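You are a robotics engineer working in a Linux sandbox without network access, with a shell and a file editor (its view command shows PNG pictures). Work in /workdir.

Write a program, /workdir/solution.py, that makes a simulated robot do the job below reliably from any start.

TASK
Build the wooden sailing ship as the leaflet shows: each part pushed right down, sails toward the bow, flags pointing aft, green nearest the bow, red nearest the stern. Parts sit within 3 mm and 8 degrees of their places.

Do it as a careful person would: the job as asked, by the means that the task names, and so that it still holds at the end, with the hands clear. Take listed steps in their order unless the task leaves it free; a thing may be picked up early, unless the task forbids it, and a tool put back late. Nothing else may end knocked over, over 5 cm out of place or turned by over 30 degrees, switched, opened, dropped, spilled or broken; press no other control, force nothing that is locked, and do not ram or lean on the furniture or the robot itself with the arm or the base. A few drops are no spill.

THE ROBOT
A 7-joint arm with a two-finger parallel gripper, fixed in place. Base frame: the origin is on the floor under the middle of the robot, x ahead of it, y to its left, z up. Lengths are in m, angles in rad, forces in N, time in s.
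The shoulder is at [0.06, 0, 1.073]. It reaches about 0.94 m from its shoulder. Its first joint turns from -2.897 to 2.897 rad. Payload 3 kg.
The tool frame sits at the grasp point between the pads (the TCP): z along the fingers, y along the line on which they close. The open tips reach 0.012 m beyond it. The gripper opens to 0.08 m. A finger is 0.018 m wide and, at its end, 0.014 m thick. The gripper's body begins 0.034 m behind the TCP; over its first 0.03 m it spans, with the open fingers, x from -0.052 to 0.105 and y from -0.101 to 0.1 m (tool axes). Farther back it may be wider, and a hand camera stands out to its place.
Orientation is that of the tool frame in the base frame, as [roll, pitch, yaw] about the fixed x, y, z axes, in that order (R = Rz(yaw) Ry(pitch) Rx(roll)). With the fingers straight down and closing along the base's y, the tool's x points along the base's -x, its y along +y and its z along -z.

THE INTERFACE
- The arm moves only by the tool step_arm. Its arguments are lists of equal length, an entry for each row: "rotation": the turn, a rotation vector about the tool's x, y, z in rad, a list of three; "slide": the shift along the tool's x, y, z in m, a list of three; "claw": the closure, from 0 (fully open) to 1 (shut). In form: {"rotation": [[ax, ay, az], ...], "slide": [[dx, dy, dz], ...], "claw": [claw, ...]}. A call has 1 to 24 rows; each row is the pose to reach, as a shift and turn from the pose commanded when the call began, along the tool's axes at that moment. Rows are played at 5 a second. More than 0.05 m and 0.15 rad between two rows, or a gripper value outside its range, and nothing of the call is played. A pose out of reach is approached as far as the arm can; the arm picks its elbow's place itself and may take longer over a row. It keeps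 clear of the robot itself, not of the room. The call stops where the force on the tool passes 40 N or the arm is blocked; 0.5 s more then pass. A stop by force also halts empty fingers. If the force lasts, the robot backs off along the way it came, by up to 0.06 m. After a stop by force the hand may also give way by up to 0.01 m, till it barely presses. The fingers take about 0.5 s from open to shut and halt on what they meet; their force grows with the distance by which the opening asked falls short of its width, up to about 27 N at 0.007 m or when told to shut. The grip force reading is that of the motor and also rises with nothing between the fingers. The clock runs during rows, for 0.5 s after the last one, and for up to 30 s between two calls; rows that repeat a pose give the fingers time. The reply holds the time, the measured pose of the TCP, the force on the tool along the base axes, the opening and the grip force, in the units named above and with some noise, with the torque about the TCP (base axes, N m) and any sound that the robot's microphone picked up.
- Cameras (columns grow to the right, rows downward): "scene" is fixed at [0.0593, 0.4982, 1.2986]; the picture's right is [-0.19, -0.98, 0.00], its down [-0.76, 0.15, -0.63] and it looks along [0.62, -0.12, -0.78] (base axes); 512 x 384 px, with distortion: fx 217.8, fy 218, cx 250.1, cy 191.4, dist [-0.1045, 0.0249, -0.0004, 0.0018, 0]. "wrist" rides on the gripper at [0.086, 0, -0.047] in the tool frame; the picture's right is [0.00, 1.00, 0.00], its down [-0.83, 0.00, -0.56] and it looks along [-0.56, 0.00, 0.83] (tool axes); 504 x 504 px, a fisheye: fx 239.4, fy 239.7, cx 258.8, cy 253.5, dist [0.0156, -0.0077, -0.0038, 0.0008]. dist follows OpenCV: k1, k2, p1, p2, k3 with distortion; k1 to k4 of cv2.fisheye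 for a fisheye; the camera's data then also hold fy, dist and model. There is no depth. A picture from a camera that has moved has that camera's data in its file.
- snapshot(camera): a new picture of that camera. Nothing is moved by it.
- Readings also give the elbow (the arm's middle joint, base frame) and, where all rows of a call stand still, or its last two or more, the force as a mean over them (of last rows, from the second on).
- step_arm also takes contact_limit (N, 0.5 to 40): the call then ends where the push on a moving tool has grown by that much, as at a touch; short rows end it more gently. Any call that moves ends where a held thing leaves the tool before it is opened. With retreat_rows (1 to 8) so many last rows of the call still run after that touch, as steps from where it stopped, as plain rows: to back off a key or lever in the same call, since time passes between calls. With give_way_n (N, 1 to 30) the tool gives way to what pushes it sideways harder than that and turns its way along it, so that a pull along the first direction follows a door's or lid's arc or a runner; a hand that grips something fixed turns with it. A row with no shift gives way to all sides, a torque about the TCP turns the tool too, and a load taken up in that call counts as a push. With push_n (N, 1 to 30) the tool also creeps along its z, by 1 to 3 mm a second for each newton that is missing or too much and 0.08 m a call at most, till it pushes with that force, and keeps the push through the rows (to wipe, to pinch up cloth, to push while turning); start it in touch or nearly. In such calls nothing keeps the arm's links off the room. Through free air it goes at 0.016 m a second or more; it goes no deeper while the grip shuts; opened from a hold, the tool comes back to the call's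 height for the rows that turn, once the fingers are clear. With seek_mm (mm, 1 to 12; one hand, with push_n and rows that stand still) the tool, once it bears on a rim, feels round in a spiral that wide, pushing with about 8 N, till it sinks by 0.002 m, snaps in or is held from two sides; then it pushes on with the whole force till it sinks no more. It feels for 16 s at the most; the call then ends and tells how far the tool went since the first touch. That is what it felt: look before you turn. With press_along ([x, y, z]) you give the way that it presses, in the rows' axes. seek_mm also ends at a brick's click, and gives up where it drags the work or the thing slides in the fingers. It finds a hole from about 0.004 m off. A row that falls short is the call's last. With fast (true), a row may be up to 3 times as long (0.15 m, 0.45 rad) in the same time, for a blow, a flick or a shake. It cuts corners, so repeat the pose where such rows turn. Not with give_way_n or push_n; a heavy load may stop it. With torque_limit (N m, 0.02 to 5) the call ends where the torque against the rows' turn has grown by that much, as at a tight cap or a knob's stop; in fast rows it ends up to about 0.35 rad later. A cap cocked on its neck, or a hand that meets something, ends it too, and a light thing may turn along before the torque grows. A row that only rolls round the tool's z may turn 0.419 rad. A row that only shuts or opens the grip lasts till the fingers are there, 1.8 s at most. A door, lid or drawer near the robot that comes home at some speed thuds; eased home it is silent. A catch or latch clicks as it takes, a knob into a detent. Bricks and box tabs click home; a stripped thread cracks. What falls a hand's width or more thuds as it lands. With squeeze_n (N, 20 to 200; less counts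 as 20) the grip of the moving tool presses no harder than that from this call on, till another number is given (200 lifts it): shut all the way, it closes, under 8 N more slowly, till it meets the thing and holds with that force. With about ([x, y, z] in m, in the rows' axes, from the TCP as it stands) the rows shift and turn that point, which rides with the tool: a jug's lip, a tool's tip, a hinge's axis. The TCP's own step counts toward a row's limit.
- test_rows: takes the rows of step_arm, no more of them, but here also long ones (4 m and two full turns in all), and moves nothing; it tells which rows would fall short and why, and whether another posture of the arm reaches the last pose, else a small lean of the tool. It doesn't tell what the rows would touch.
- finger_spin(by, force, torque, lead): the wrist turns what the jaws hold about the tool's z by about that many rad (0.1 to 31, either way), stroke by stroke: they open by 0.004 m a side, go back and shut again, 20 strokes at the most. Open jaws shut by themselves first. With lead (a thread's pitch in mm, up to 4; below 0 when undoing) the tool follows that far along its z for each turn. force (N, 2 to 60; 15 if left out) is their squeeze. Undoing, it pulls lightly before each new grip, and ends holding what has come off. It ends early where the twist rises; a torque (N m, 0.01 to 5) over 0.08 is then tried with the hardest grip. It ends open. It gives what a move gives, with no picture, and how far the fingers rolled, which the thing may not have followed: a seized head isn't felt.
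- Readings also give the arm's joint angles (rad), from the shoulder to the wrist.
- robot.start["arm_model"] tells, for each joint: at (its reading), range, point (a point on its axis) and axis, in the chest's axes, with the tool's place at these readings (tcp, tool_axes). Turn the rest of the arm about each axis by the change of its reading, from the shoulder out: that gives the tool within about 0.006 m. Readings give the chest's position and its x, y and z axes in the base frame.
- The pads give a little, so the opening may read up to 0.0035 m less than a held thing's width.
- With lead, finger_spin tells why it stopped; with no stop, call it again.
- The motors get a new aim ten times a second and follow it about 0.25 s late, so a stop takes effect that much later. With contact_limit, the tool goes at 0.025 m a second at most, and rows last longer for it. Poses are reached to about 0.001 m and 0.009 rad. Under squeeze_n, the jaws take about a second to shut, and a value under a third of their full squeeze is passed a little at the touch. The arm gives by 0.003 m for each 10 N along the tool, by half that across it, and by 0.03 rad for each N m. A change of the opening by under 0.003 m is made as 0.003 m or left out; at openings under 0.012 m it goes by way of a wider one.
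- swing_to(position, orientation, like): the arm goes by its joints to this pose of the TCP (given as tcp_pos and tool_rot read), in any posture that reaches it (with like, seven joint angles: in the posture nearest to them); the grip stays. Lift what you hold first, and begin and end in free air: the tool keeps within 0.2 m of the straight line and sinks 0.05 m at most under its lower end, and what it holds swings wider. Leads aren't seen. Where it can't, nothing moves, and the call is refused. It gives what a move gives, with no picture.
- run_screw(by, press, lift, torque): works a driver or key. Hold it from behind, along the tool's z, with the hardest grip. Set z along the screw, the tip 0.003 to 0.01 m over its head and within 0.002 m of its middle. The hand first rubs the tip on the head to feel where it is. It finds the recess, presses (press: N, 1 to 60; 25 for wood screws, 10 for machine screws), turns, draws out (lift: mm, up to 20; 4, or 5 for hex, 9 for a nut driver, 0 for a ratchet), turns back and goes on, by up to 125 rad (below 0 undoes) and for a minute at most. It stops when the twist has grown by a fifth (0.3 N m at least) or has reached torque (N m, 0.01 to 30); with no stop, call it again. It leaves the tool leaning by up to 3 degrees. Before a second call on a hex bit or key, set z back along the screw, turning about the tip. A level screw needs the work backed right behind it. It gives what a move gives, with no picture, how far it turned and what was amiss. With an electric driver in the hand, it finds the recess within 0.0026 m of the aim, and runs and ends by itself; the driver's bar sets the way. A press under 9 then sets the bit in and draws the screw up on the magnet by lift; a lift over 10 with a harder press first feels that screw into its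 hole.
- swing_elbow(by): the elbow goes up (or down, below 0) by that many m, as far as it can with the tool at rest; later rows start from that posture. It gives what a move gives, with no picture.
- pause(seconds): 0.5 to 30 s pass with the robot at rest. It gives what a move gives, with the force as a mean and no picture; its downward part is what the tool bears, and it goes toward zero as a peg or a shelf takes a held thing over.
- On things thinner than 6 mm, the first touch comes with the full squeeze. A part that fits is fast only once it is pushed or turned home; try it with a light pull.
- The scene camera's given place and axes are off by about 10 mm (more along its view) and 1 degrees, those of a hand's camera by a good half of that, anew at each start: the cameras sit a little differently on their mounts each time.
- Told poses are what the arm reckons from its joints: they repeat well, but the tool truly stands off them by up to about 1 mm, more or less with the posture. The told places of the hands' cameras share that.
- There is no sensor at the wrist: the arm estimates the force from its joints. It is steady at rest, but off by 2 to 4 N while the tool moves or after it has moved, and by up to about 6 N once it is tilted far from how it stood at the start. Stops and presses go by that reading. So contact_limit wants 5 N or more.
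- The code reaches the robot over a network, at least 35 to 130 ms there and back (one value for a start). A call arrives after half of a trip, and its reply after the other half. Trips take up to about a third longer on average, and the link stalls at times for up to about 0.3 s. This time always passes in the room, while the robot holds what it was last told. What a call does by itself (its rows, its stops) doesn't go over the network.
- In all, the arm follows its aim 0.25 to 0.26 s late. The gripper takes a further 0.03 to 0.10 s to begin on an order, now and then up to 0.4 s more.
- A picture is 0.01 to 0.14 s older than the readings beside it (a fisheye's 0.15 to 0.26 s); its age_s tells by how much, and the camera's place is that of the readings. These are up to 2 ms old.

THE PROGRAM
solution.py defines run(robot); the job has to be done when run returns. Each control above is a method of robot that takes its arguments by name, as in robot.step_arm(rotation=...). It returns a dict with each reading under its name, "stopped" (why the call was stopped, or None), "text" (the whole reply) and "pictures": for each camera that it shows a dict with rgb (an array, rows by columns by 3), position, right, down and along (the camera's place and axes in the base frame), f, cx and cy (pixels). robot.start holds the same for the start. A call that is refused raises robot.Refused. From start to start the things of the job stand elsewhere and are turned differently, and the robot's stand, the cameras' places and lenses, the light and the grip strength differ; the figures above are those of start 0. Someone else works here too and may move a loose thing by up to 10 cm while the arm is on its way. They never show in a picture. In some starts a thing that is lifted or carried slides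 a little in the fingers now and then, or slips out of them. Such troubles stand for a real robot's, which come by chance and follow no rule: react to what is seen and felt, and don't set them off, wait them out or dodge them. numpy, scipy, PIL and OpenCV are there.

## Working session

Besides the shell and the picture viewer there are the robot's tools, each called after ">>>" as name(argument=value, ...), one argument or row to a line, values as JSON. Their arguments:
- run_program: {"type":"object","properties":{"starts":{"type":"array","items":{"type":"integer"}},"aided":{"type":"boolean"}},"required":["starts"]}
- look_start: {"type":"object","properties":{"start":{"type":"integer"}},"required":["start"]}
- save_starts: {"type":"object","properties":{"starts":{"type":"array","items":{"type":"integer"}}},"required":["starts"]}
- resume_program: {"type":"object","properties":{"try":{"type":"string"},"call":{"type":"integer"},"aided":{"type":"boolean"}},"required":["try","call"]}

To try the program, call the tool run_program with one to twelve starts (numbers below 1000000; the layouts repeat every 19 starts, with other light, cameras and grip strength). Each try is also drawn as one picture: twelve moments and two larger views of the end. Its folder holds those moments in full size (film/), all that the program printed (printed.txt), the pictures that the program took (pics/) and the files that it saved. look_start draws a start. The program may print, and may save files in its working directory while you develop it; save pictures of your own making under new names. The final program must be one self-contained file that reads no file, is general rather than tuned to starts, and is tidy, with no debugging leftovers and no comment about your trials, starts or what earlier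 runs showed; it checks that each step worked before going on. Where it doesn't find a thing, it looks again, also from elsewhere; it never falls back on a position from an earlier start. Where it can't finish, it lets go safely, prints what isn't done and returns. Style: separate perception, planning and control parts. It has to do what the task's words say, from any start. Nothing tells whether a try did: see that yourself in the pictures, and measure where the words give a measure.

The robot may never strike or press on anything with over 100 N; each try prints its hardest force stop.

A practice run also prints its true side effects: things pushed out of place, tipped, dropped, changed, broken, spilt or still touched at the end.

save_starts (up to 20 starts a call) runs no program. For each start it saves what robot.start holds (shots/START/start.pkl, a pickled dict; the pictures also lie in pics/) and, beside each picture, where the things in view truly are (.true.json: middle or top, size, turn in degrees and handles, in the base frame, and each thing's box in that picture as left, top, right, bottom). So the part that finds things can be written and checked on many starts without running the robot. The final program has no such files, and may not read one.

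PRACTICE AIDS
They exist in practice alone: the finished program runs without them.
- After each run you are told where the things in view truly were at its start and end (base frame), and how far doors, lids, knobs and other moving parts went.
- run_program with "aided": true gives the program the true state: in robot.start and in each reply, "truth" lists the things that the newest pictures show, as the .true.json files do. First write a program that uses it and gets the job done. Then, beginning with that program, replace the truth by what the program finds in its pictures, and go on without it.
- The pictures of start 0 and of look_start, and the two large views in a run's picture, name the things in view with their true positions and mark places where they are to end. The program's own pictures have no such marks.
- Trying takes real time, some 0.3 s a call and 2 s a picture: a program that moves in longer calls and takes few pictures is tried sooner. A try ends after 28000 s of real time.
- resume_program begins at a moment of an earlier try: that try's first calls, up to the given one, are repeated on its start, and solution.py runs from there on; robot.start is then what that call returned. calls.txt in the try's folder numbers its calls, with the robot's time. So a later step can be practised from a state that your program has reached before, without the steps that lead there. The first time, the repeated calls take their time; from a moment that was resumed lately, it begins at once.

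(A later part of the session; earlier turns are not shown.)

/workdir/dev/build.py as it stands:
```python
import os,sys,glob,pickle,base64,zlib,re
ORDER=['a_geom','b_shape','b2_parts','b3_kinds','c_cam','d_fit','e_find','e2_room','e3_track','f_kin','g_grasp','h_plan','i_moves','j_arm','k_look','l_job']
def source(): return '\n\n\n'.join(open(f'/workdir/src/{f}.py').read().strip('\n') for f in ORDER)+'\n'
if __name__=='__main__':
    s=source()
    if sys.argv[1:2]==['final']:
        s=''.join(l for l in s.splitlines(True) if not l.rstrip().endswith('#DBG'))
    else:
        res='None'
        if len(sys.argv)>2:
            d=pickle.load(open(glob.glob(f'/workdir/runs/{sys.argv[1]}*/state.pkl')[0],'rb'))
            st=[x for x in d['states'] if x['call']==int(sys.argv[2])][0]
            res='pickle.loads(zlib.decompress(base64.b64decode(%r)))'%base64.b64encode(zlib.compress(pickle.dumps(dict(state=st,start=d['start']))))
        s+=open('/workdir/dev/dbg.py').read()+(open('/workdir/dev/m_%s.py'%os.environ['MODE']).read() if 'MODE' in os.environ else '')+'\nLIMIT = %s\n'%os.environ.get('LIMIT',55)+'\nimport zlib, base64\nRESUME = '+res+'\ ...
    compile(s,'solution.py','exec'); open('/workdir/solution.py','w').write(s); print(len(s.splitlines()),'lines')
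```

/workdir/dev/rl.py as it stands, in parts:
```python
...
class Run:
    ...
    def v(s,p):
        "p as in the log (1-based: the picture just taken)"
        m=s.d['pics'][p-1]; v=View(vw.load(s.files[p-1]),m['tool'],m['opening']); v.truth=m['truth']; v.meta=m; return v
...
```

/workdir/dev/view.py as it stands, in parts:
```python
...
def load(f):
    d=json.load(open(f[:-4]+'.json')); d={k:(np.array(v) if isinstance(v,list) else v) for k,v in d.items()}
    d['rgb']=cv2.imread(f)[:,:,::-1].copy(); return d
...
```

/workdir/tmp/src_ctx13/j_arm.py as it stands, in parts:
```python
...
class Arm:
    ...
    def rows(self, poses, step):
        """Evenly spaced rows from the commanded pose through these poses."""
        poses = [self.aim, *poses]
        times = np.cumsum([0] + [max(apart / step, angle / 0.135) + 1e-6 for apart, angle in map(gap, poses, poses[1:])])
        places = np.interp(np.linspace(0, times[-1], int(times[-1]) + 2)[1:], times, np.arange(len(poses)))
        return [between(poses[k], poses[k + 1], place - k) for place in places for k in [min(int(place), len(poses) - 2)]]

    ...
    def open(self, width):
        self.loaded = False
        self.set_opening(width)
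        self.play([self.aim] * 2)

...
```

View /workdir/runs/031_start228/film.png

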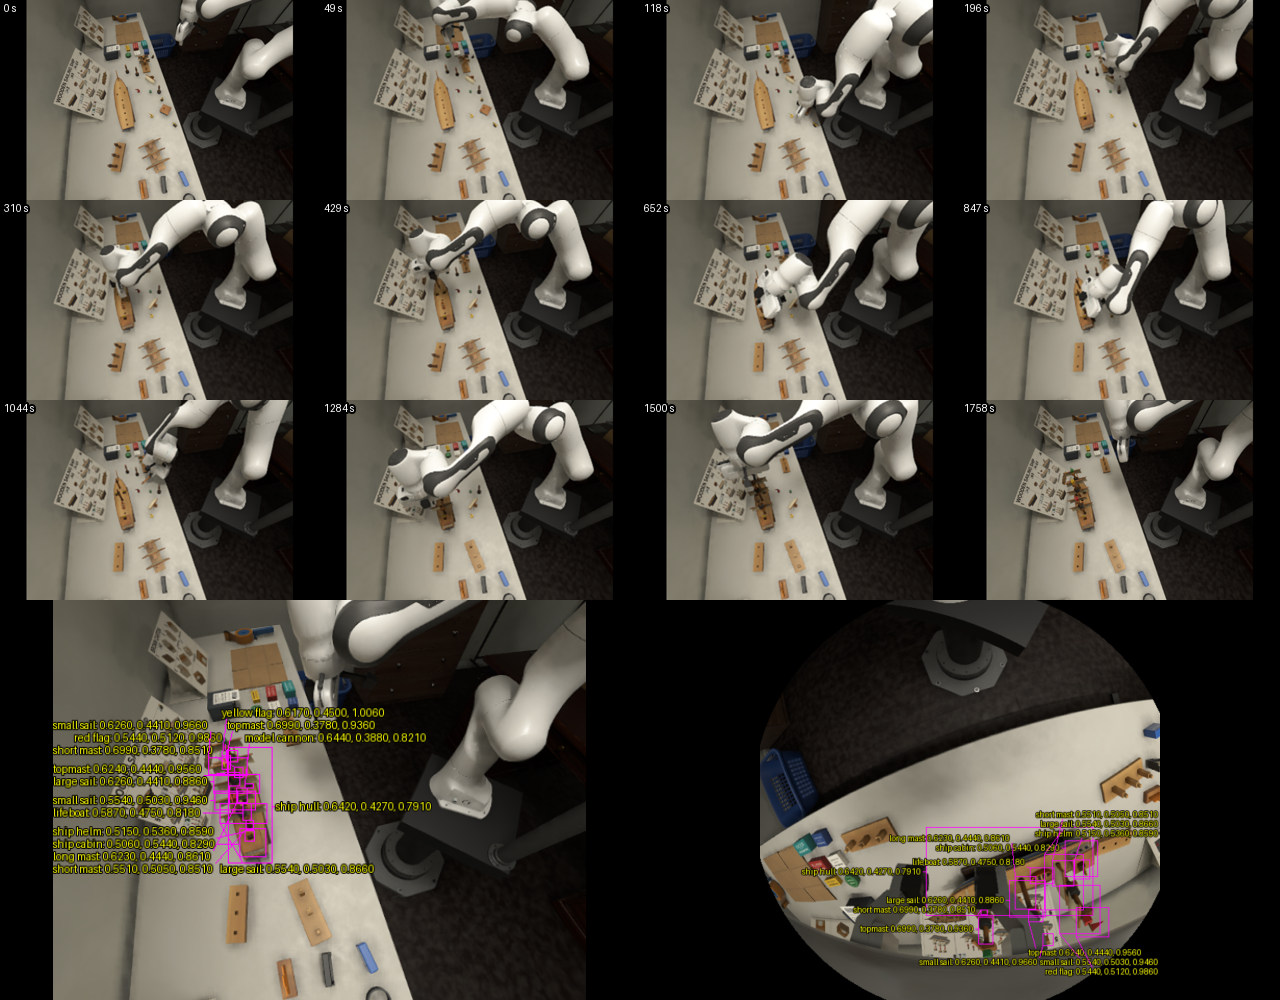

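```bash
cd /workdir && ls runs/031_start228 runs/031_start228/film && head -5 runs/031_start228/calls.txt && ls runs/031_start228/pics | head -4 && ls runs/031_start228/pics | wc -l
```

```text
runs/031_start228:
calls.txt
film
film.png
pics
printed.txt
solution.py

runs/031_start228/film:
00_0s.png
01_49s.png
02_118s.png
03_196s.png
04_310s.png
05_429s.png
06_652s.png
07_847s.png
08_1044s.png
09_1284s.png
10_1500s.png
11_1758s.png
1 1.5 s step_arm
2 1.6 s snapshot
3 4.3 s step_arm
4 4.4 s snapshot
5 7.1 s step_arm
000_scene.json
000_scene.png
000_wrist.json
000_wrist.png
780
```

```bash
cd /workdir && cat tmp/pv.py; cat > tmp/ends.py <<'EOF'
import sys,glob,cv2,numpy as np
run=sys.argv[1]; rows=[]
for s in sys.argv[2:]:
    fs=sorted(glob.glob(f'/workdir/runs/{run}_start{s}/pics/*_wrist.png'),key=lambda f:int(f.split('/')[-1].split('_')[0]))
    ims=[cv2.imread(f)[40:400,40:480] for f in (fs[-6],fs[-4],fs[-2])]
    cv2.putText(ims[0],s,(5,25),0,0.8,(0,255,255),2); rows.append(np.hstack(ims))
cv2.imwrite('/workdir/tmp/v.png',np.vstack(rows))
EOF
python tmp/ends.py 031 223 224 225; cp tmp/v.png tmp/v1.png; python tmp/ends.py 031 226 227 228; cat runs/031_start228/pics/100_wrist.json; awk '{print $4}' runs/031_start228/calls.txt | sort | uniq -c
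```

```text
import sys; sys.path.insert(0,'/workdir/dev')
from rl import *
from PIL import Image
r=Run(int(sys.argv[1]),int(sys.argv[2])); ps=[int(x) for x in sys.argv[3:]]
W=Image.new('RGB',(504*min(3,len(ps)),504*((len(ps)+2)//3)))
for k,p in enumerate(ps):
    W.paste(Image.open(r.files[p-1]).convert('RGB'),(504*(k%3),504*(k//3))); m=r.d['pics'][p-1]; print(p,m['call'],m['tool'][:3,3].round(4),m['opening'])
W.save('/workdir/tmp/v.png')
    388 snapshot
   1023 step_arm
      2 swing_elbowcat: runs/031_start228/pics/100_wrist.json: No such file or directory
```

View /workdir/tmp/v1.png

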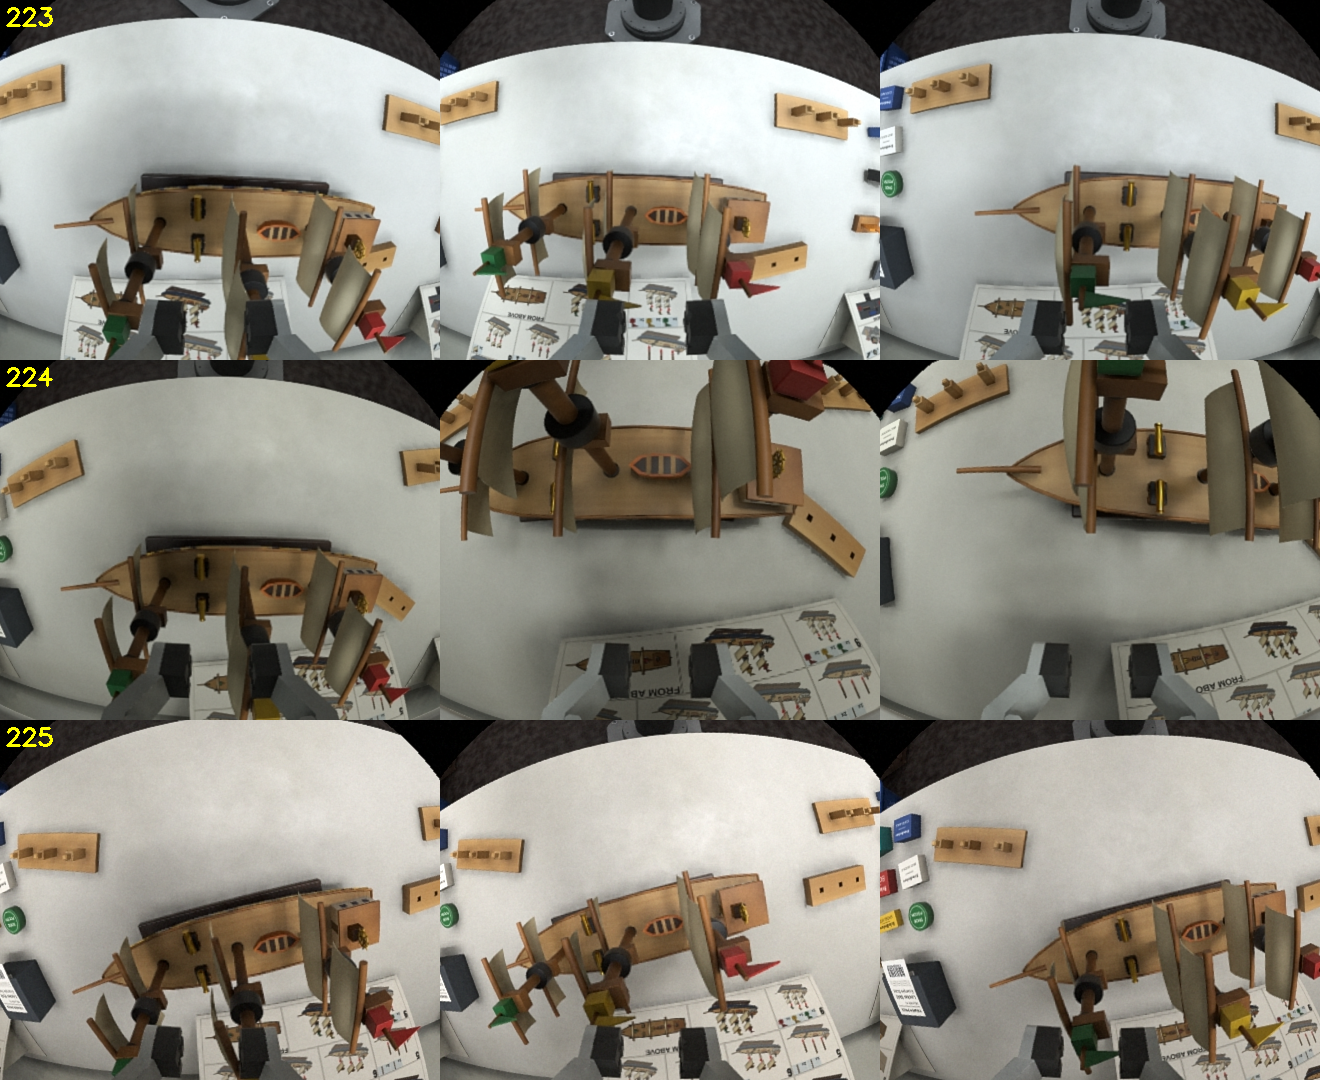

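View /workdir/tmp/v.png

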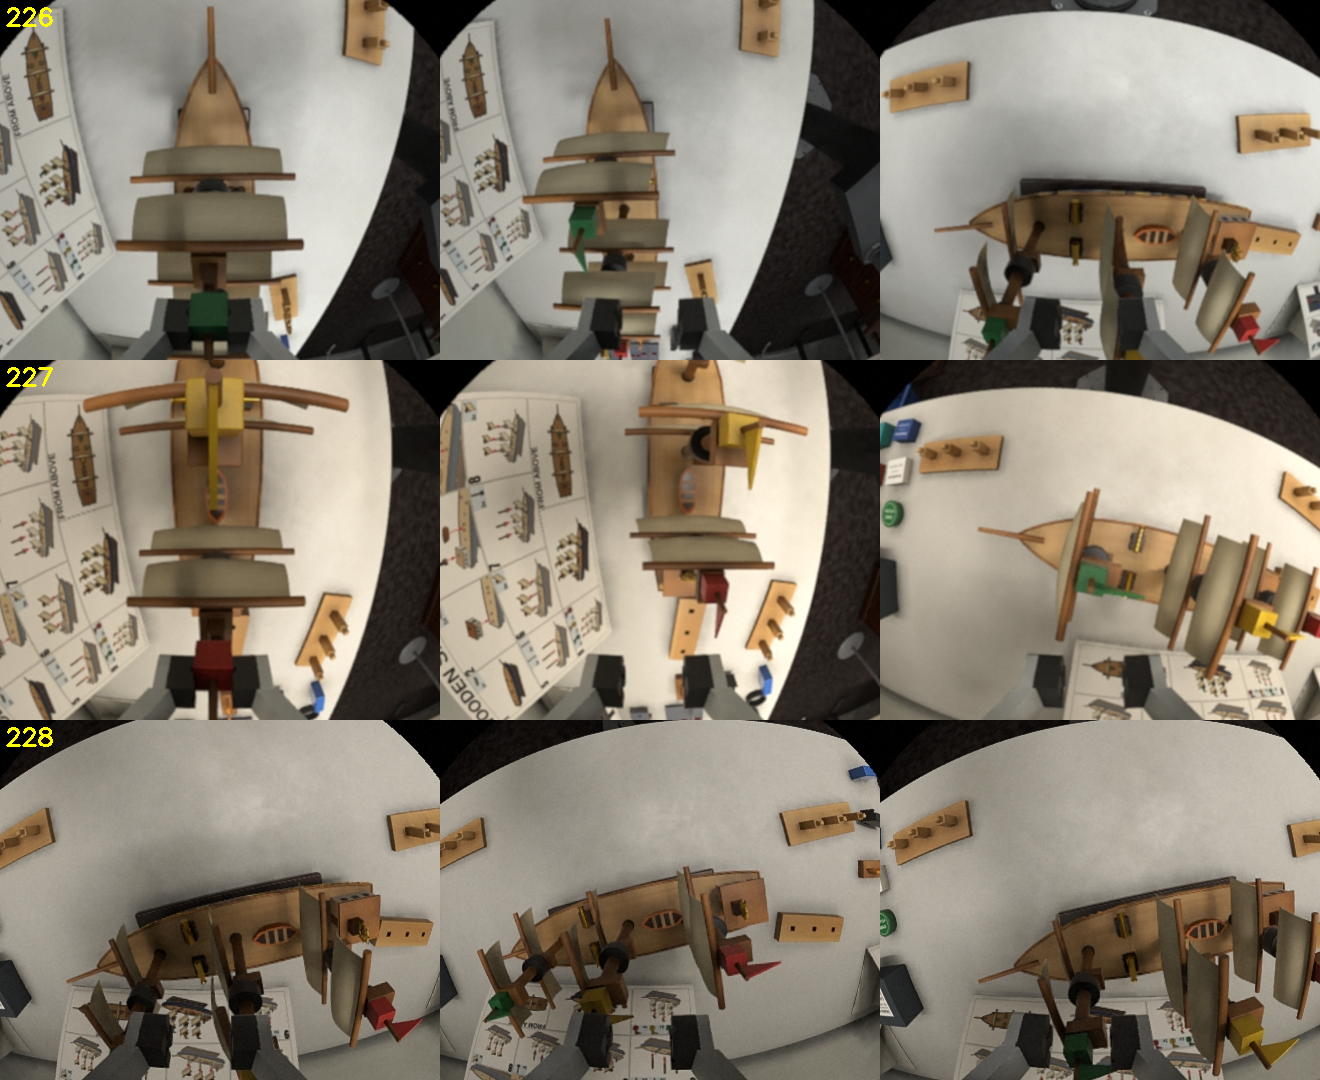

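```bash
cd /workdir && ls runs/031_start228/pics | sort -n | sed -n 5,10p; f=$(ls runs/031_start228/pics/*_wrist.json | sed -n 50p); cat $f; cat > tmp/sheet.py <<'EOF'
import sys,glob,cv2,numpy as np
run,s,a,b=sys.argv[1],sys.argv[2],int(sys.argv[3]),int(sys.argv[4]); step=int(sys.argv[5]) if len(sys.argv)>5 else 1; size=int(sys.argv[6]) if len(sys.argv)>6 else 170
fs=sorted(glob.glob(f'/workdir/runs/{run}_start{s}/pics/*_wrist.png'),key=lambda f:int(f.split('/')[-1].split('_')[0]))
ims=[]
for k in range(a,min(b,len(fs)),step):
    im=cv2.resize(cv2.imread(fs[k])[130:450,100:420],(size,size),interpolation=cv2.INTER_AREA); cv2.putText(im,'%d/%s'%(k,fs[k].split('/')[-1].split('_')[0]),(2,14),0,0.5,(255,0,0),2); ims.append(im)
n=1400//size
while len(ims)%n: ims.append(np.zeros_like(ims[0]))
cv2.imwrite('/workdir/tmp/v.png',np.vstack([np.hstack(ims[i:i+n]) for i in range(0,len(ims),n)]))
EOF
python tmp/sheet.py 031 228 36 200 3 170
```

```text
002_wrist.json
002_wrist.png
004_wrist.json
004_wrist.png
007_wrist.json
007_wrist.png
{"position": [0.2966, 0.5976, 0.8621], "right": [-0.5711, -0.8208, 0.0017], "down": [-0.6778, 0.4727, 0.5631], "along": [-0.4631, 0.3205, -0.8264], "f": 239.4, "cx": 258.8, "cy": 253.5, "fy": 239.7, "dist": [0.0156, -0.0077, -0.0038, 0.0008], "model": "fisheye", "age_s": 0.232}
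```

View /workdir/tmp/v.png

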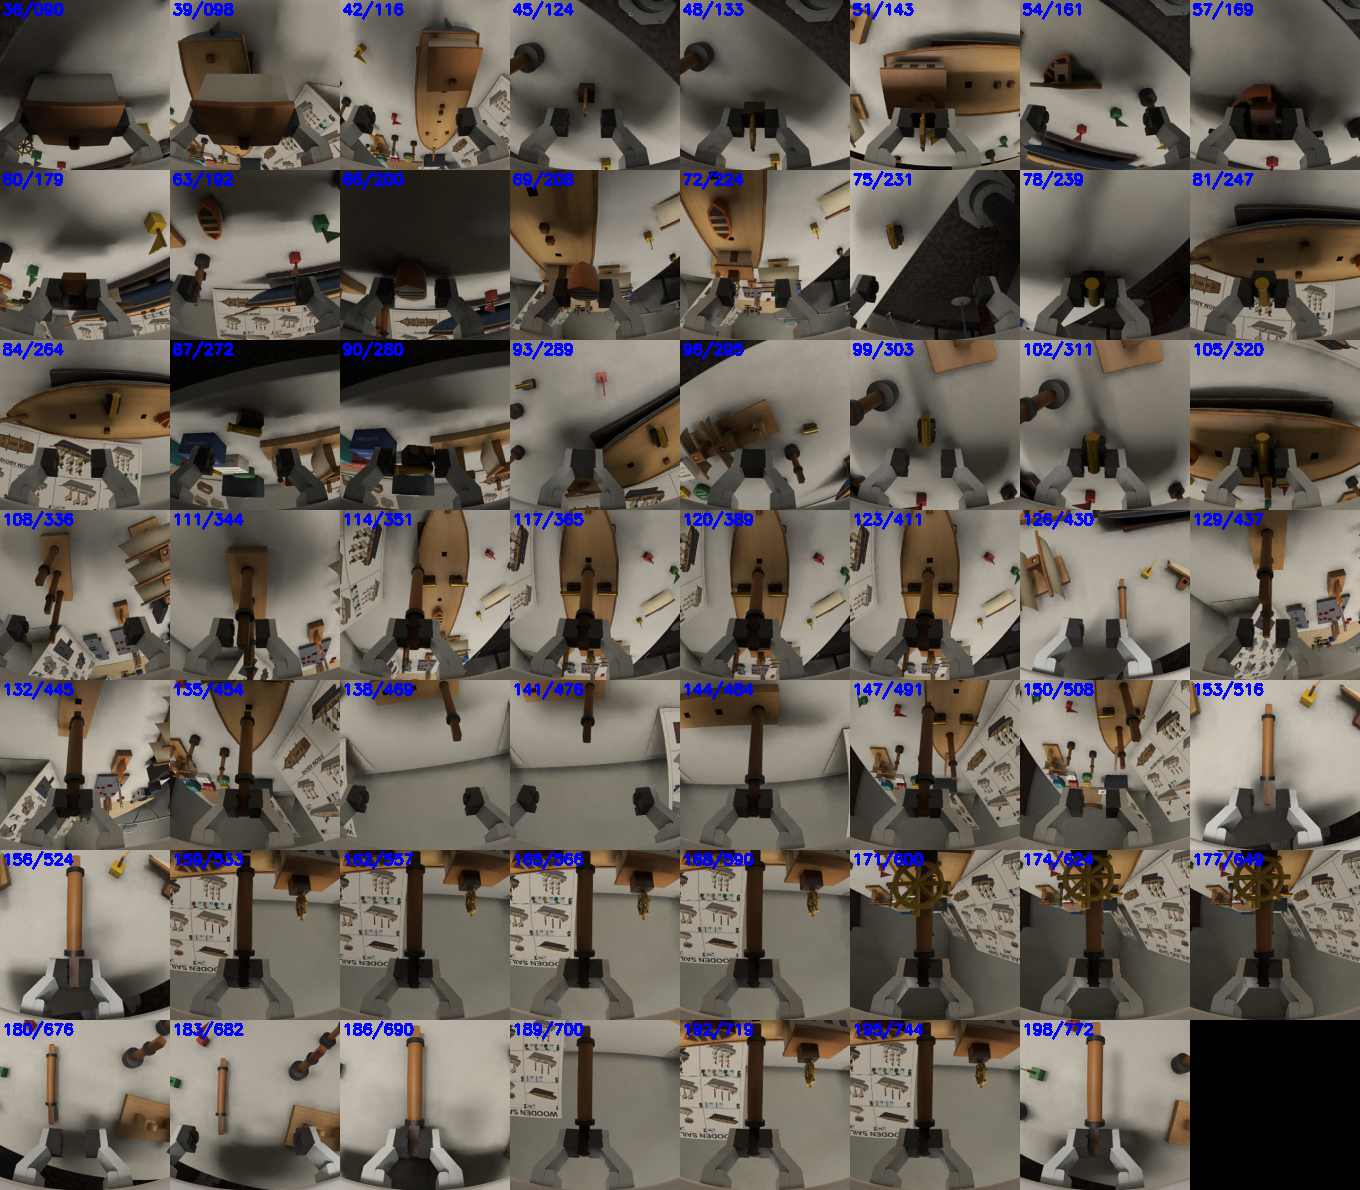

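```bash
cd /workdir && cat > tmp/big.py <<'EOF'
import sys,glob,cv2,json,numpy as np
run,s=sys.argv[1:3]; x0,y0,w=map(int,sys.argv[3].split(',')); ks=list(map(int,sys.argv[4:]))
fs=sorted(glob.glob(f'/workdir/runs/{run}_start{s}/pics/*_wrist.png'),key=lambda f:int(f.split('/')[-1].split('_')[0]))
ims=[]
for k in ks:
    im=cv2.resize(cv2.imread(fs[k])[y0:y0+w,x0:x0+w],(460,460),interpolation=cv2.INTER_CUBIC); im=(255*(im/255.)**0.6).astype(np.uint8); cv2.putText(im,'%d/%s'%(k,fs[k].split('/')[-1].split('_')[0]),(2,20),0,0.7,(255,0,0),2); ims.append(im)
    j=json.load(open(fs[k][:-3]+'json')); print(k,j['position'],j['along'])
while len(ims)%3: ims.append(np.zeros_like(ims[0]))
cv2.imwrite('/workdir/tmp/v.png',np.vstack([np.hstack(ims[i:i+3]) for i in range(0,len(ims),3)]))
EOF
python tmp/big.py 031 228 150,170,230 111 112 113 114 116 117 120 123 124
```

```text
111 [0.5034, 0.5972, 0.8977] [-0.2342, 0.5068, -0.8297]
112 [0.5034, 0.5971, 0.8977] [-0.234, 0.5069, -0.8297]
113 [0.5035, 0.5976, 0.9371] [-0.2343, 0.5065, -0.8298]
114 [0.7896, 0.3549, 0.9958] [-0.4279, 0.362, -0.8282]
116 [0.7629, 0.3254, 0.9696] [-0.4283, 0.3617, -0.8282]
117 [0.7624, 0.3246, 0.9726] [-0.4265, 0.3642, -0.8279]
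120 [0.7624, 0.3253, 0.9721] [-0.4193, 0.3598, -0.8335]
123 [0.7629, 0.3249, 0.9719] [-0.423, 0.3665, -0.8287]
124 [0.3193, 0.4175, 0.9312] [0.3104, 0.1735, -0.9346]
```

View /workdir/tmp/v.png

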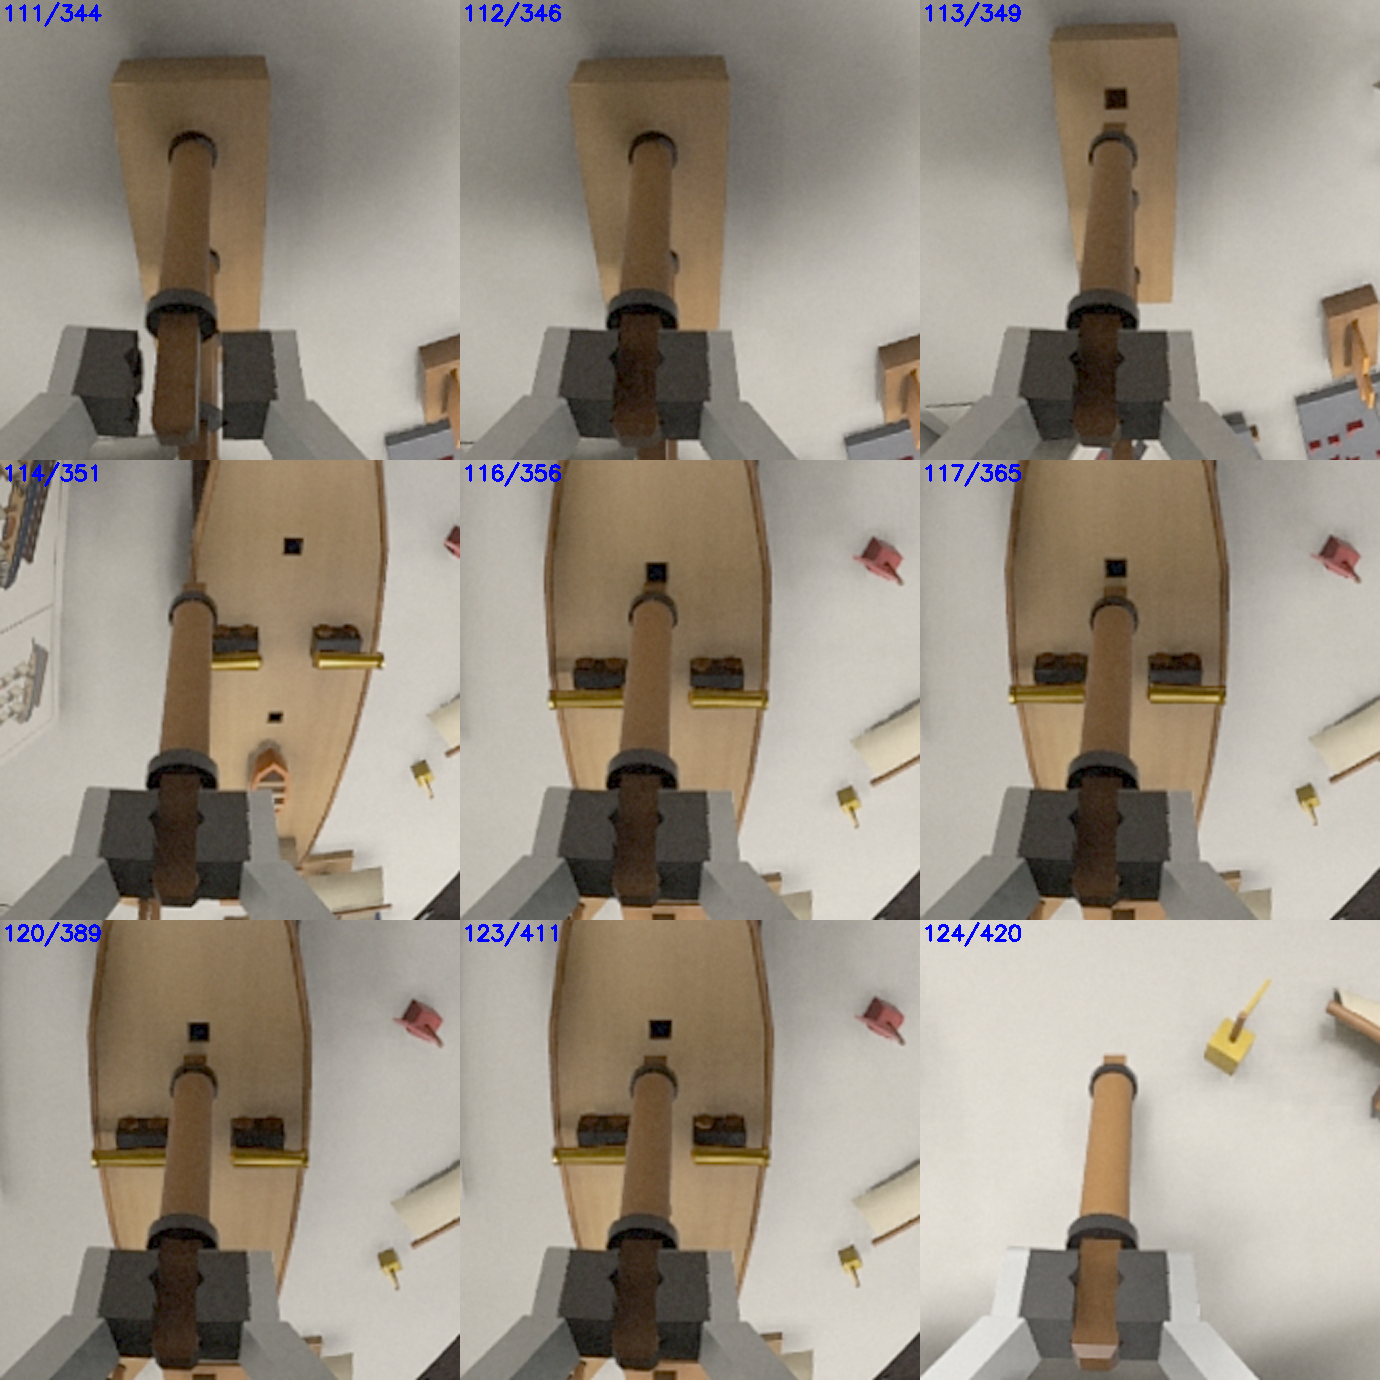

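```bash
cd /workdir && LIMIT=16 python dev/build.py
```

```text
3102 lines
```

>>> run_program(
  starts=[228,224],
  aided=true,
)

```text
start 228: the program ran to its end; ended at 853 s after 681 calls; force stops 0; side effects: none; picture: runs/032_start228/film.png
truly, at the start (base frame, m): ship hull middle [0.642, 0.427, 0.791], turned -41.0 degrees; ship cabin middle [0.364, 0.34, 0.759], turned 2.0 degrees; ship helm middle [0.425, 0.28, 0.759], turned -10.0 degrees; lifeboat middle [0.599, 0.156, 0.748], turned 35.0 degrees; model cannon middle [0.268, 0.394, 0.751], turned 77.0 degrees; model cannon middle [0.716, -0.062, 0.751], turned 5.0 degrees; short mast middle [0.446, 0.719, 0.803], turned -63.0 degrees; large sail middle [0.235, 0.64, 0.784], turned -35.0 degrees; topmast middle [0.475, 0.234, 0.783], turned -21.0 degrees; small sail middle [0.587, 0.169, 0.756], turned 80.0 degrees; red flag middle [0.614, 0.308, 0.758], turned -151.0 degrees; long mast middle [0.424, 0.764, 0.813], turned -63.0 degrees; large sail middle [0.28, 0.609, 0.784], turned -35.0 degrees; topmast middle [0.796, 0.197, 0.783], turned 24.0 degrees; small sail middle [0.716, 0.06, 0.779], turned -45.0 degrees; yellow flag middle [0.428, 0.418, 0.758], turned 174.0 degrees
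truly, at the end (base frame, m): ship hull middle [0.642, 0.427, 0.791], turned -41.0 degrees; ship cabin middle [0.506, 0.544, 0.829], turned -41.0 degrees; ship helm middle [0.515, 0.536, 0.859], turned 139.0 degrees; lifeboat middle [0.587, 0.475, 0.818], turned 139.0 degrees; model cannon middle [0.644, 0.388, 0.821], turned -42.0 degrees; short mast middle [0.551, 0.506, 0.851], turned -131.0 degrees; large sail middle [0.702, 0.376, 0.866], turned -40.0 degrees; topmast middle [0.623, 0.444, 0.956], turned -40.0 degrees; small sail middle [0.456, 0.343, 0.748], turned 0.0 degrees; red flag middle [0.614, 0.308, 0.758], turned -151.0 degrees; long mast middle [0.623, 0.443, 0.861], turned 50.0 degrees; large sail middle [0.554, 0.503, 0.866], turned -41.0 degrees; topmast middle [0.7, 0.378, 0.936], turned 140.0 degrees; small sail middle [0.716, 0.06, 0.779], turned -45.0 degrees; yellow flag middle [0.428, 0.418, 0.758], turned 174.0 degrees; short mast middle [0.699, 0.378, 0.851], turned 139.0 degrees
Stopped, as the practice time is over.
Not fitted: small sail in the middle, small sail at the stern, green flag, yellow flag, red flag

start 224: the program ran to its end; ended at 844 s after 616 calls; force stops 0; side effects: none; picture: runs/032_start224/film.png
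truly, at the start (base frame, m): ship hull middle [0.453, 0.409, 0.791], turned -45.0 degrees; ship cabin middle [0.164, 0.444, 0.759], turned 102.0 degrees; ship helm middle [0.424, 0.257, 0.759], turned 114.0 degrees; lifeboat middle [0.245, 0.318, 0.748], turned -148.0 degrees; model cannon middle [0.476, 0.241, 0.751], turned 54.0 degrees; model cannon middle [0.676, 0.226, 0.751], turned -169.0 degrees; short mast middle [0.268, 0.671, 0.803], turned -72.0 degrees; large sail middle [0.132, 0.689, 0.766], turned -167.0 degrees; topmast middle [0.378, 0.303, 0.783], turned -143.0 degrees; small sail middle [0.365, 0.159, 0.761], turned 103.0 degrees; red flag middle [0.398, 0.353, 0.758], turned -50.0 degrees; long mast middle [0.253, 0.718, 0.813], turned -72.0 degrees; large sail middle [0.042, 0.531, 0.784], turned -27.0 degrees; topmast middle [0.616, 0.406, 0.783], turned -153.0 degrees; small sail middle [0.554, 0.086, 0.779], turned -33.0 degrees; yellow flag middle [0.237, 0.486, 0.758], turned -130.0 degrees
truly, at the end (base frame, m): ship hull middle [0.453, 0.409, 0.791], turned -45.0 degrees; ship cabin middle [0.327, 0.535, 0.829], turned -45.0 degrees; ship helm middle [0.335, 0.527, 0.859], turned -45.0 degrees; lifeboat middle [0.401, 0.46, 0.818], turned 135.0 degrees; model cannon middle [0.492, 0.409, 0.821], turned 135.0 degrees; model cannon middle [0.452, 0.369, 0.821], turned -45.0 degrees; short mast middle [0.506, 0.355, 0.851], turned -45.0 degrees; large sail middle [0.132, 0.689, 0.766], turned -167.0 degrees; topmast middle [0.208, 0.427, 0.783], turned -150.0 degrees; small sail middle [0.365, 0.159, 0.761], turned 103.0 degrees; red flag middle [0.737, 0.238, 0.758], turned 141.0 degrees; long mast middle [0.435, 0.426, 0.861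], turned -135.0 degrees; large sail middle [0.042, 0.531, 0.784], turned -27.0 degrees; topmast middle [0.616, 0.406, 0.783], turned -153.0 degrees; small sail middle [0.554, 0.086, 0.779], turned -33.0 degrees; yellow flag middle [0.237, 0.486, 0.758], turned -130.0 degrees
Trying again, as the part does not go in.
Stopped, as the practice time is over.
Not fitted: short mast at the stern, large sail at the bow, large sail in the middle, large sail at the stern, topmast at the bow, topmast in the middle, topmast at the stern, small sail at the bow, small sail in the middle, small sail at the stern, green flag, yellow flag, red flag
```

```bash
cd /workdir && cp tmp/final_v1.py solution.py; cat dev/lg.py; grep -n "mast" runs/032_start228/log.txt | head -20; awk '/MOVE .*short mast/{f=1} /MOVE large sail/{f=0} f' runs/032_start228/log.txt | grep -v checkpoint | cut -c1-190 | head -70
```

```text
import sys,glob,re
"usage: lg.py RUN [START [c0 c1]]: unusual events (all lines between calls c0 and c1)"
run=int(sys.argv[1]); start=sys.argv[2] if len(sys.argv)>2 else '*'
def short(l):
    l=re.sub(r'^ *\d+ c(\d+) p(\d+) +',r'\1/\2 ',l); l=l.replace('-0.0','0').replace('0.0 ','0 ').replace('0.0|','0|').replace('0.0]','0]')
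    return re.sub(' +',' ',l).replace(' at the ',' ').replace(' in the ',' ').replace('small sail','ss').replace('large sail','ls')[:190]
for d in sorted(glob.glob(f'/workdir/runs/{run:03d}_start{start}')):
    L=open(d+'/log.txt').read().split('\n'); print('==',d.split('/')[-1],[short(l) for l in L if 'checkpoint' in l][-1:], open(d+'/printed.txt').read()[-90:].replace('\n',' ') if glob.glob(d+'/printed.txt') else '')
    move=None
    for l in L:
        m=re.match(r' *\d+ c(\d+) p(\d+) +(\S+) ?(.*)',l)
        if not m:
            if 'Error' in l: print(l[:200])
            continue
        c,w,r=int(m[1]),m[3],m[4]
        if w=='checkpoint': continue
        if len(sys.argv)>3:
            if int(sys.argv[3])<=c<=int(sys.argv[4]): print(short(l))
            continue
        if w=='MOVE': move=l; continue
        f=[float(x) for x in re.findall(r'(?<![\d.])0\.\d\d(?!\d)',r)[:1]]
        odd=w in('TROUBLE','BLOCKED','TOUCH','UNSEAT','miss','tipped','STOP','SLID','SHORT','SAYS','search','audit') or (w=='found' and (c>70 or 'lacking []' not in r)) or (w=='hull' and 'again' in r)
        odd|=w in('seen','held','laid','base','sits','pinch') and bool(f) and f[0]<{'sits':.3,'base':.3}.get(w,.45)
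        if w=='press':
            s=float(r.split()[2]); odd=s>2.2 or s<-3
        if odd:
            if move: print(short(move)); move=None
            print('  ',short(l))
90: 400 c300 p104 MOVE short mast@468,675 -> short mast at the bow direct 0.3 w8 tilt 0
100: 442 c336 p115   SEATED short mast at the bow
101: 442 c336 p115   sits short mast@699,379 0.72 2 [1.2 -0.2 -0.6|0.1 -0.5 -0.1] T?
103: 442 c336 p115 MOVE long mast@423,764 -> long mast in the middle direct 0.8 w8 tilt 18
113: 482 c371 p126   SEATED long mast in the middle
114: 482 c371 p126   sits long mast@623,444 0.70 2 [0.1 -0.4 -1.1|-0.6 -0.1 0.4] T(0 -1 0) y1 t0/0
116: 482 c371 p126 MOVE short mast@445,719 -> short mast at the stern direct 0.3 w8 tilt 9
126: 522 c406 p137   SEATED short mast at the stern
127: 522 c406 p137   sits short mast@551,506 0.71 2 [-0.3 -0.8 -1.0|-0.5 -0.1 -0.1] T(0 -0 0) y-0 t0/0
169: 654 c515 p170 MOVE topmast@796,198 -> topmast at the bow direct 0.2 w8 tilt 0
180: 696 c550 p181   SEATED topmast at the bow
181: 696 c550 p181   sits topmast@701,377 0.70 2 [-0.4 -2.7 0.1|-0.1 0.2 0.3] T(-1 1 -0) y-90 t0/0
183: 696 c550 p181 MOVE topmast@475,235 -> topmast in the middle direct 0.2 w8 tilt 0
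194: 737 c586 p192   SEATED topmast in the middle
195: 737 c586 p192   sits topmast@623,444 0.68 2 [0.2 0.2 -0.2|0.1 0.2 -0.3] T(0 -0 -0) y-89 t0/0
197: 737 c586 p192 MOVE topmast@710,179 -> topmast at the stern direct 0.2 w8 tilt 0
207: 782 c622 p203   SEATED topmast at the stern
208: 782 c622 p203   sits topmast@551,507 0.72 2 [-0.2 -0.7 -0.4|0.1 0.1 0.1] T?
 400 c300 p104 MOVE short mast@468,675 -> short mast at the bow direct 0.3 w8 tilt 0
 406 c304 p106   seen 0.65 [-0.1 0.6 0.4|0.1 0.1 4.2] T(-0 0 0) y-0 t0/0
 408 c307 p107   again 0.61 [-0.4 0.4 -0.2|0.1 -0.0 0.5]
 412 c310 p108   again 0.62 [0.2 -0.2 -0.3|-0.0 -0.0 -1.6]
 414 c312 p109   pinch 0.92 open 7.6 1 [0.1 0.1 -0.1|0.0 -0.2 -1.7]
 417 c315 p110   held 0.93 square [0.7 0.5 0.6|-0.1 0.3 0.0] T(-0 -1 1) y-0 t0/0
 425 c320 p112   base 0.88 [-0.1 0.1 0.3|0.0 -0.0 -0.0] held 0.89 T?
 428 c323 p113   base 0.85 [-0.0 0.3 0.4|0.0 -0.0 -0.0] held 0.91 T?
 433 c327 p113   press 6 short -1.4 [0.2 0.2] [-0.5 -0.4] [-0.5 -0.5] [-0.  -0.3] [0.2, -1.0, 0.9]
 434 c328 p113   press 14 short -1.5 [ 1.2 -0. ] [-1.7, -2.1, 13.9]
 442 c336 p115   SEATED short mast at the bow
 442 c336 p115   sits short mast@699,379 0.72 2 [1.2 -0.2 -0.6|0.1 -0.5 -0.1] T?
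 442 c336 p115 MOVE long mast@423,764 -> long mast in the middle direct 0.8 w8 tilt 18
 448 c340 p117   seen 0.66 [-0.8 1.4 -0.6|-0.1 0.1 -0.1] T(0 -1 1) y-1 t0/0
 450 c343 p118   again 0.64 [-0.3 0.4 0.1|-0.1 0.1 -1.3]
 454 c346 p119   again 0.66 [0.0 -0.4 -0.0|-0.0 0.0 -0.3]
 455 c348 p120   pinch 0.93 open 7.6 1 [0.0 0.5 -0.1|0.0 -0.1 -0.5]
 459 c351 p121   held 0.94 square [0.5 0.5 0.3|-0.1 -0.1 0.0] T(0 -1 1) y-0 t0/0
 465 c355 p123   base 0.84 [0.0 0.0 0.0|0.0 -0.0 0.0] held 0.86 T(1 -1 1) y-0 t0/0
 468 c358 p124   base 0.86 [0.1 -0.0 0.3|0.0 -0.0 0.0] held 0.81 T(1 -1 1) y-0 t0/0
 473 c362 p124   press 6 short -1.1 [ 0.2 -0.7] [ 0.  -0.6] [-0.6  0.4] [-0.1 -0.3] [-1.1, -0.2, 1.9]
 474 c363 p124   press 14 short -1.3 [ 0.8 -0.2] [-4.2, -2.6, 14.3]
 482 c371 p126   SEATED long mast in the middle
 482 c371 p126   sits long mast@623,444 0.70 2 [0.1 -0.4 -1.1|-0.6 -0.1 0.4] T(0 -1 0) y1 t0/0
 482 c371 p126 MOVE short mast@445,719 -> short mast at the stern direct 0.3 w8 tilt 9
 488 c375 p128   seen 0.65 [-0.6 0.6 -0.3|-0.1 0.1 -5.3] T(1 -1 0) y1 t0/0
 491 c378 p129   again 0.65 [-0.4 0.2 -0.4|-0.1 0.1 0.6]
 494 c381 p130   again 0.69 [0.1 0.0 -0.4|-0.0 -0.0 -0.8]
 496 c383 p131   pinch 0.92 open 7.6 1 [-0.1 1.2 -0.1|0.1 0.1 -0.9]
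 499 c386 p132   held 0.93 square [0.3 0.4 -0.3|0.2 0.4 -0.0] T(1 -1 1) y-0 t0/0
 504 c390 p134   base 0.86 [-0.0 0.0 0.1|0.0 0.0 -0.0] held 0.89 T(1 -1 1) y-1 t1/0
 508 c393 p135   base 0.80 [-0.3 0.3 0.2|0.0 0.1 -0.0] held 0.81 T(0 -1 1) y-1 t0/0
 513 c397 p135   press 6 short -1.4 [0.4 0.2] [ 0.7 -0.6] [-0.1  0.1] [-0.3 -0.6] [-1.3, -0.7, 0.6]
 514 c398 p135   press 14 short -1.6 [0.4 0.5] [-3.1, -2.9, 13.9]
 522 c406 p137   SEATED short mast at the stern
 522 c406 p137   sits short mast@551,506 0.71 2 [-0.3 -0.8 -1.0|-0.5 -0.1 -0.1] T(0 -0 0) y-0 t0/0
```

```bash
cd /workdir && python dev/lg.py 32 224 | cut -c1-200 | head -80
```

```text
== 032_start224 ['615/185 checkpoint cpu 202 mem 230/399'] bow, small sail in the middle, small sail at the stern, green flag, yellow flag, red flag 
228/83 MOVE red flag@399,353 -> None 6.5 w15 tilt 18
   243/89 SLID 0.20 0.66 [-1.1 0 3.9|0 11.0 0] T(-0 2 2) y0 t0/11
257/92 MOVE cannon@676,226 -> cannon to starboard direct 2.7 w16 tilt 0
   284/101 press 6 short 7.6 [-0.2 1.7] [-1. 0.1] [-0.9 0.2] [0.6 0.3] [1.4, -0.6, 1.5]
   291/102 press 6 short 5.8 [-0.6 1.3] [-0.5 0.3] [-0.5 0.2] [-0.6 1. ] [-0.2, -0.6, 1.3]
   292/102 press 14 short 5.8 [-0.3 1. ] [0.4, -1.4, 4.2]
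   299/103 press 6 short 5.7 [-0.2 1.6] [0.1 0. ] [-0.2 0.1] [-0.3 0.6] [-0.5, 1.6, 2.9]
371/125 MOVE short mast@284,622 -> short mast bow direct 0.2 w8 tilt 0
   397/134 press 6 short 13.0 [-1. 1.1] [0.3 0.4] [0.3 0.5] [0.7 0.3] [1.0, -0.7, 1.1]
   398/134 press 14 short 12.9 [0.4 0.1] [0.0, -0.3, 2.7]
   405/135 press 6 short 12.6 [-0.2 0.9] [ 0. -0.2] [-0.9 0.5] [-0.7 0.6] [0.1, 1.0, 2.1]
   406/135 press 14 short 12.7 [-0.2 0.6] [-0.6, -0.4, 0.9]
   413/136 press 6 short 13.0 [-0.5 1.7] [-1.2 0.4] [ 0.2 -0.1] [ 0.1 -0. ] [0.3, -0.1, 1.0]
   414/136 press 14 short 12.8 [1. 0.4] [0.6, 0.3, 1.2]
   417/137 SLID 0.36 0.74 [-0.1 -0.1 -0.8|0 -2.6 0] T?
   421/137 press 6 short 13.6 [0.3 1.2] [-0.3 -0.1] [-0.2 -0.1] [-0.3 -0.2] [0.9, 0.2, 2.4]
   422/137 press 14 short 13.3 [ 0.7 -0.1] [-0.6, -0.6, 3.2]
   429/138 press 6 short 13.1 [-0.3 0.7] [-0.3 0.6] [ 0.1 -0.4] [-0.2 -0.1] [1.4, 0.0, 1.2]
   430/138 press 14 short 12.8 [0.8 0.1] [1.0, 0.1, 0.3]
   433/139 SLID 0.40 0.73 [0 0 -0.2|0 -3.6 0] T?
   446/142 press 6 short 14.5 [-1.3 -0.9] [-0.6 0.8] [-0.4 -0.2] [-0.2 -0. ] [-0.5, -0.2, 1.6]
   453/143 press 6 short 14.9 [-1.4 -1.2] [ 0.2 -0.3] [0. 0.5] [0.3 0.5] [1.0, 0.1, 0.2]
   460/144 press 6 short 14.5 [-0.6 0.7] [-0.3 -0.2] [0. 0.2] [0.1 0.2] [0.3, 0.3, 1.3]
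   467/145 press 6 short 14.4 [-0.7 -0.2] [-0.2 -0.2] [0.6 0.4] [0.7 0.1] [2.0, -0.2, 0.9]
   474/146 press 6 short 14.3 [-0.9 -1.2] [-0.2 1.2] [0.3 0.2] [0.2 0. ] [2.3, 1.2, 1.2]
   475/146 press 14 short 14.3 [0.6 0.3] [1.5, 0.8, 1.2]
   482/147 press 6 short 14.7 [-1. -0.6] [-0.5 0.1] [-0.5 -0.1] [-0.1 -0. ] [1.9, -0.1, 1.3]
   489/148 press 6 short 14.4 [-0. -0.] [0.4 0.3] [-0.5 0.1] [-0.6 0.3] [0.1, -0.8, 0.4]
   490/148 press 14 short 14.5 [0.2 1.2] [0.2, 0.0, 2.2]
   497/149 press 6 short 14.3 [-0.8 -0.7] [0.9 0.6] [-0.4 0.5] [ 0.1 -0.3] [-0.1, 0.4, -0.3]
   498/149 press 14 short 14.3 [ 0.1 -0.1] [0.3, 0.1, 1.1]
   500/149 TROUBLE the part does not go in
```

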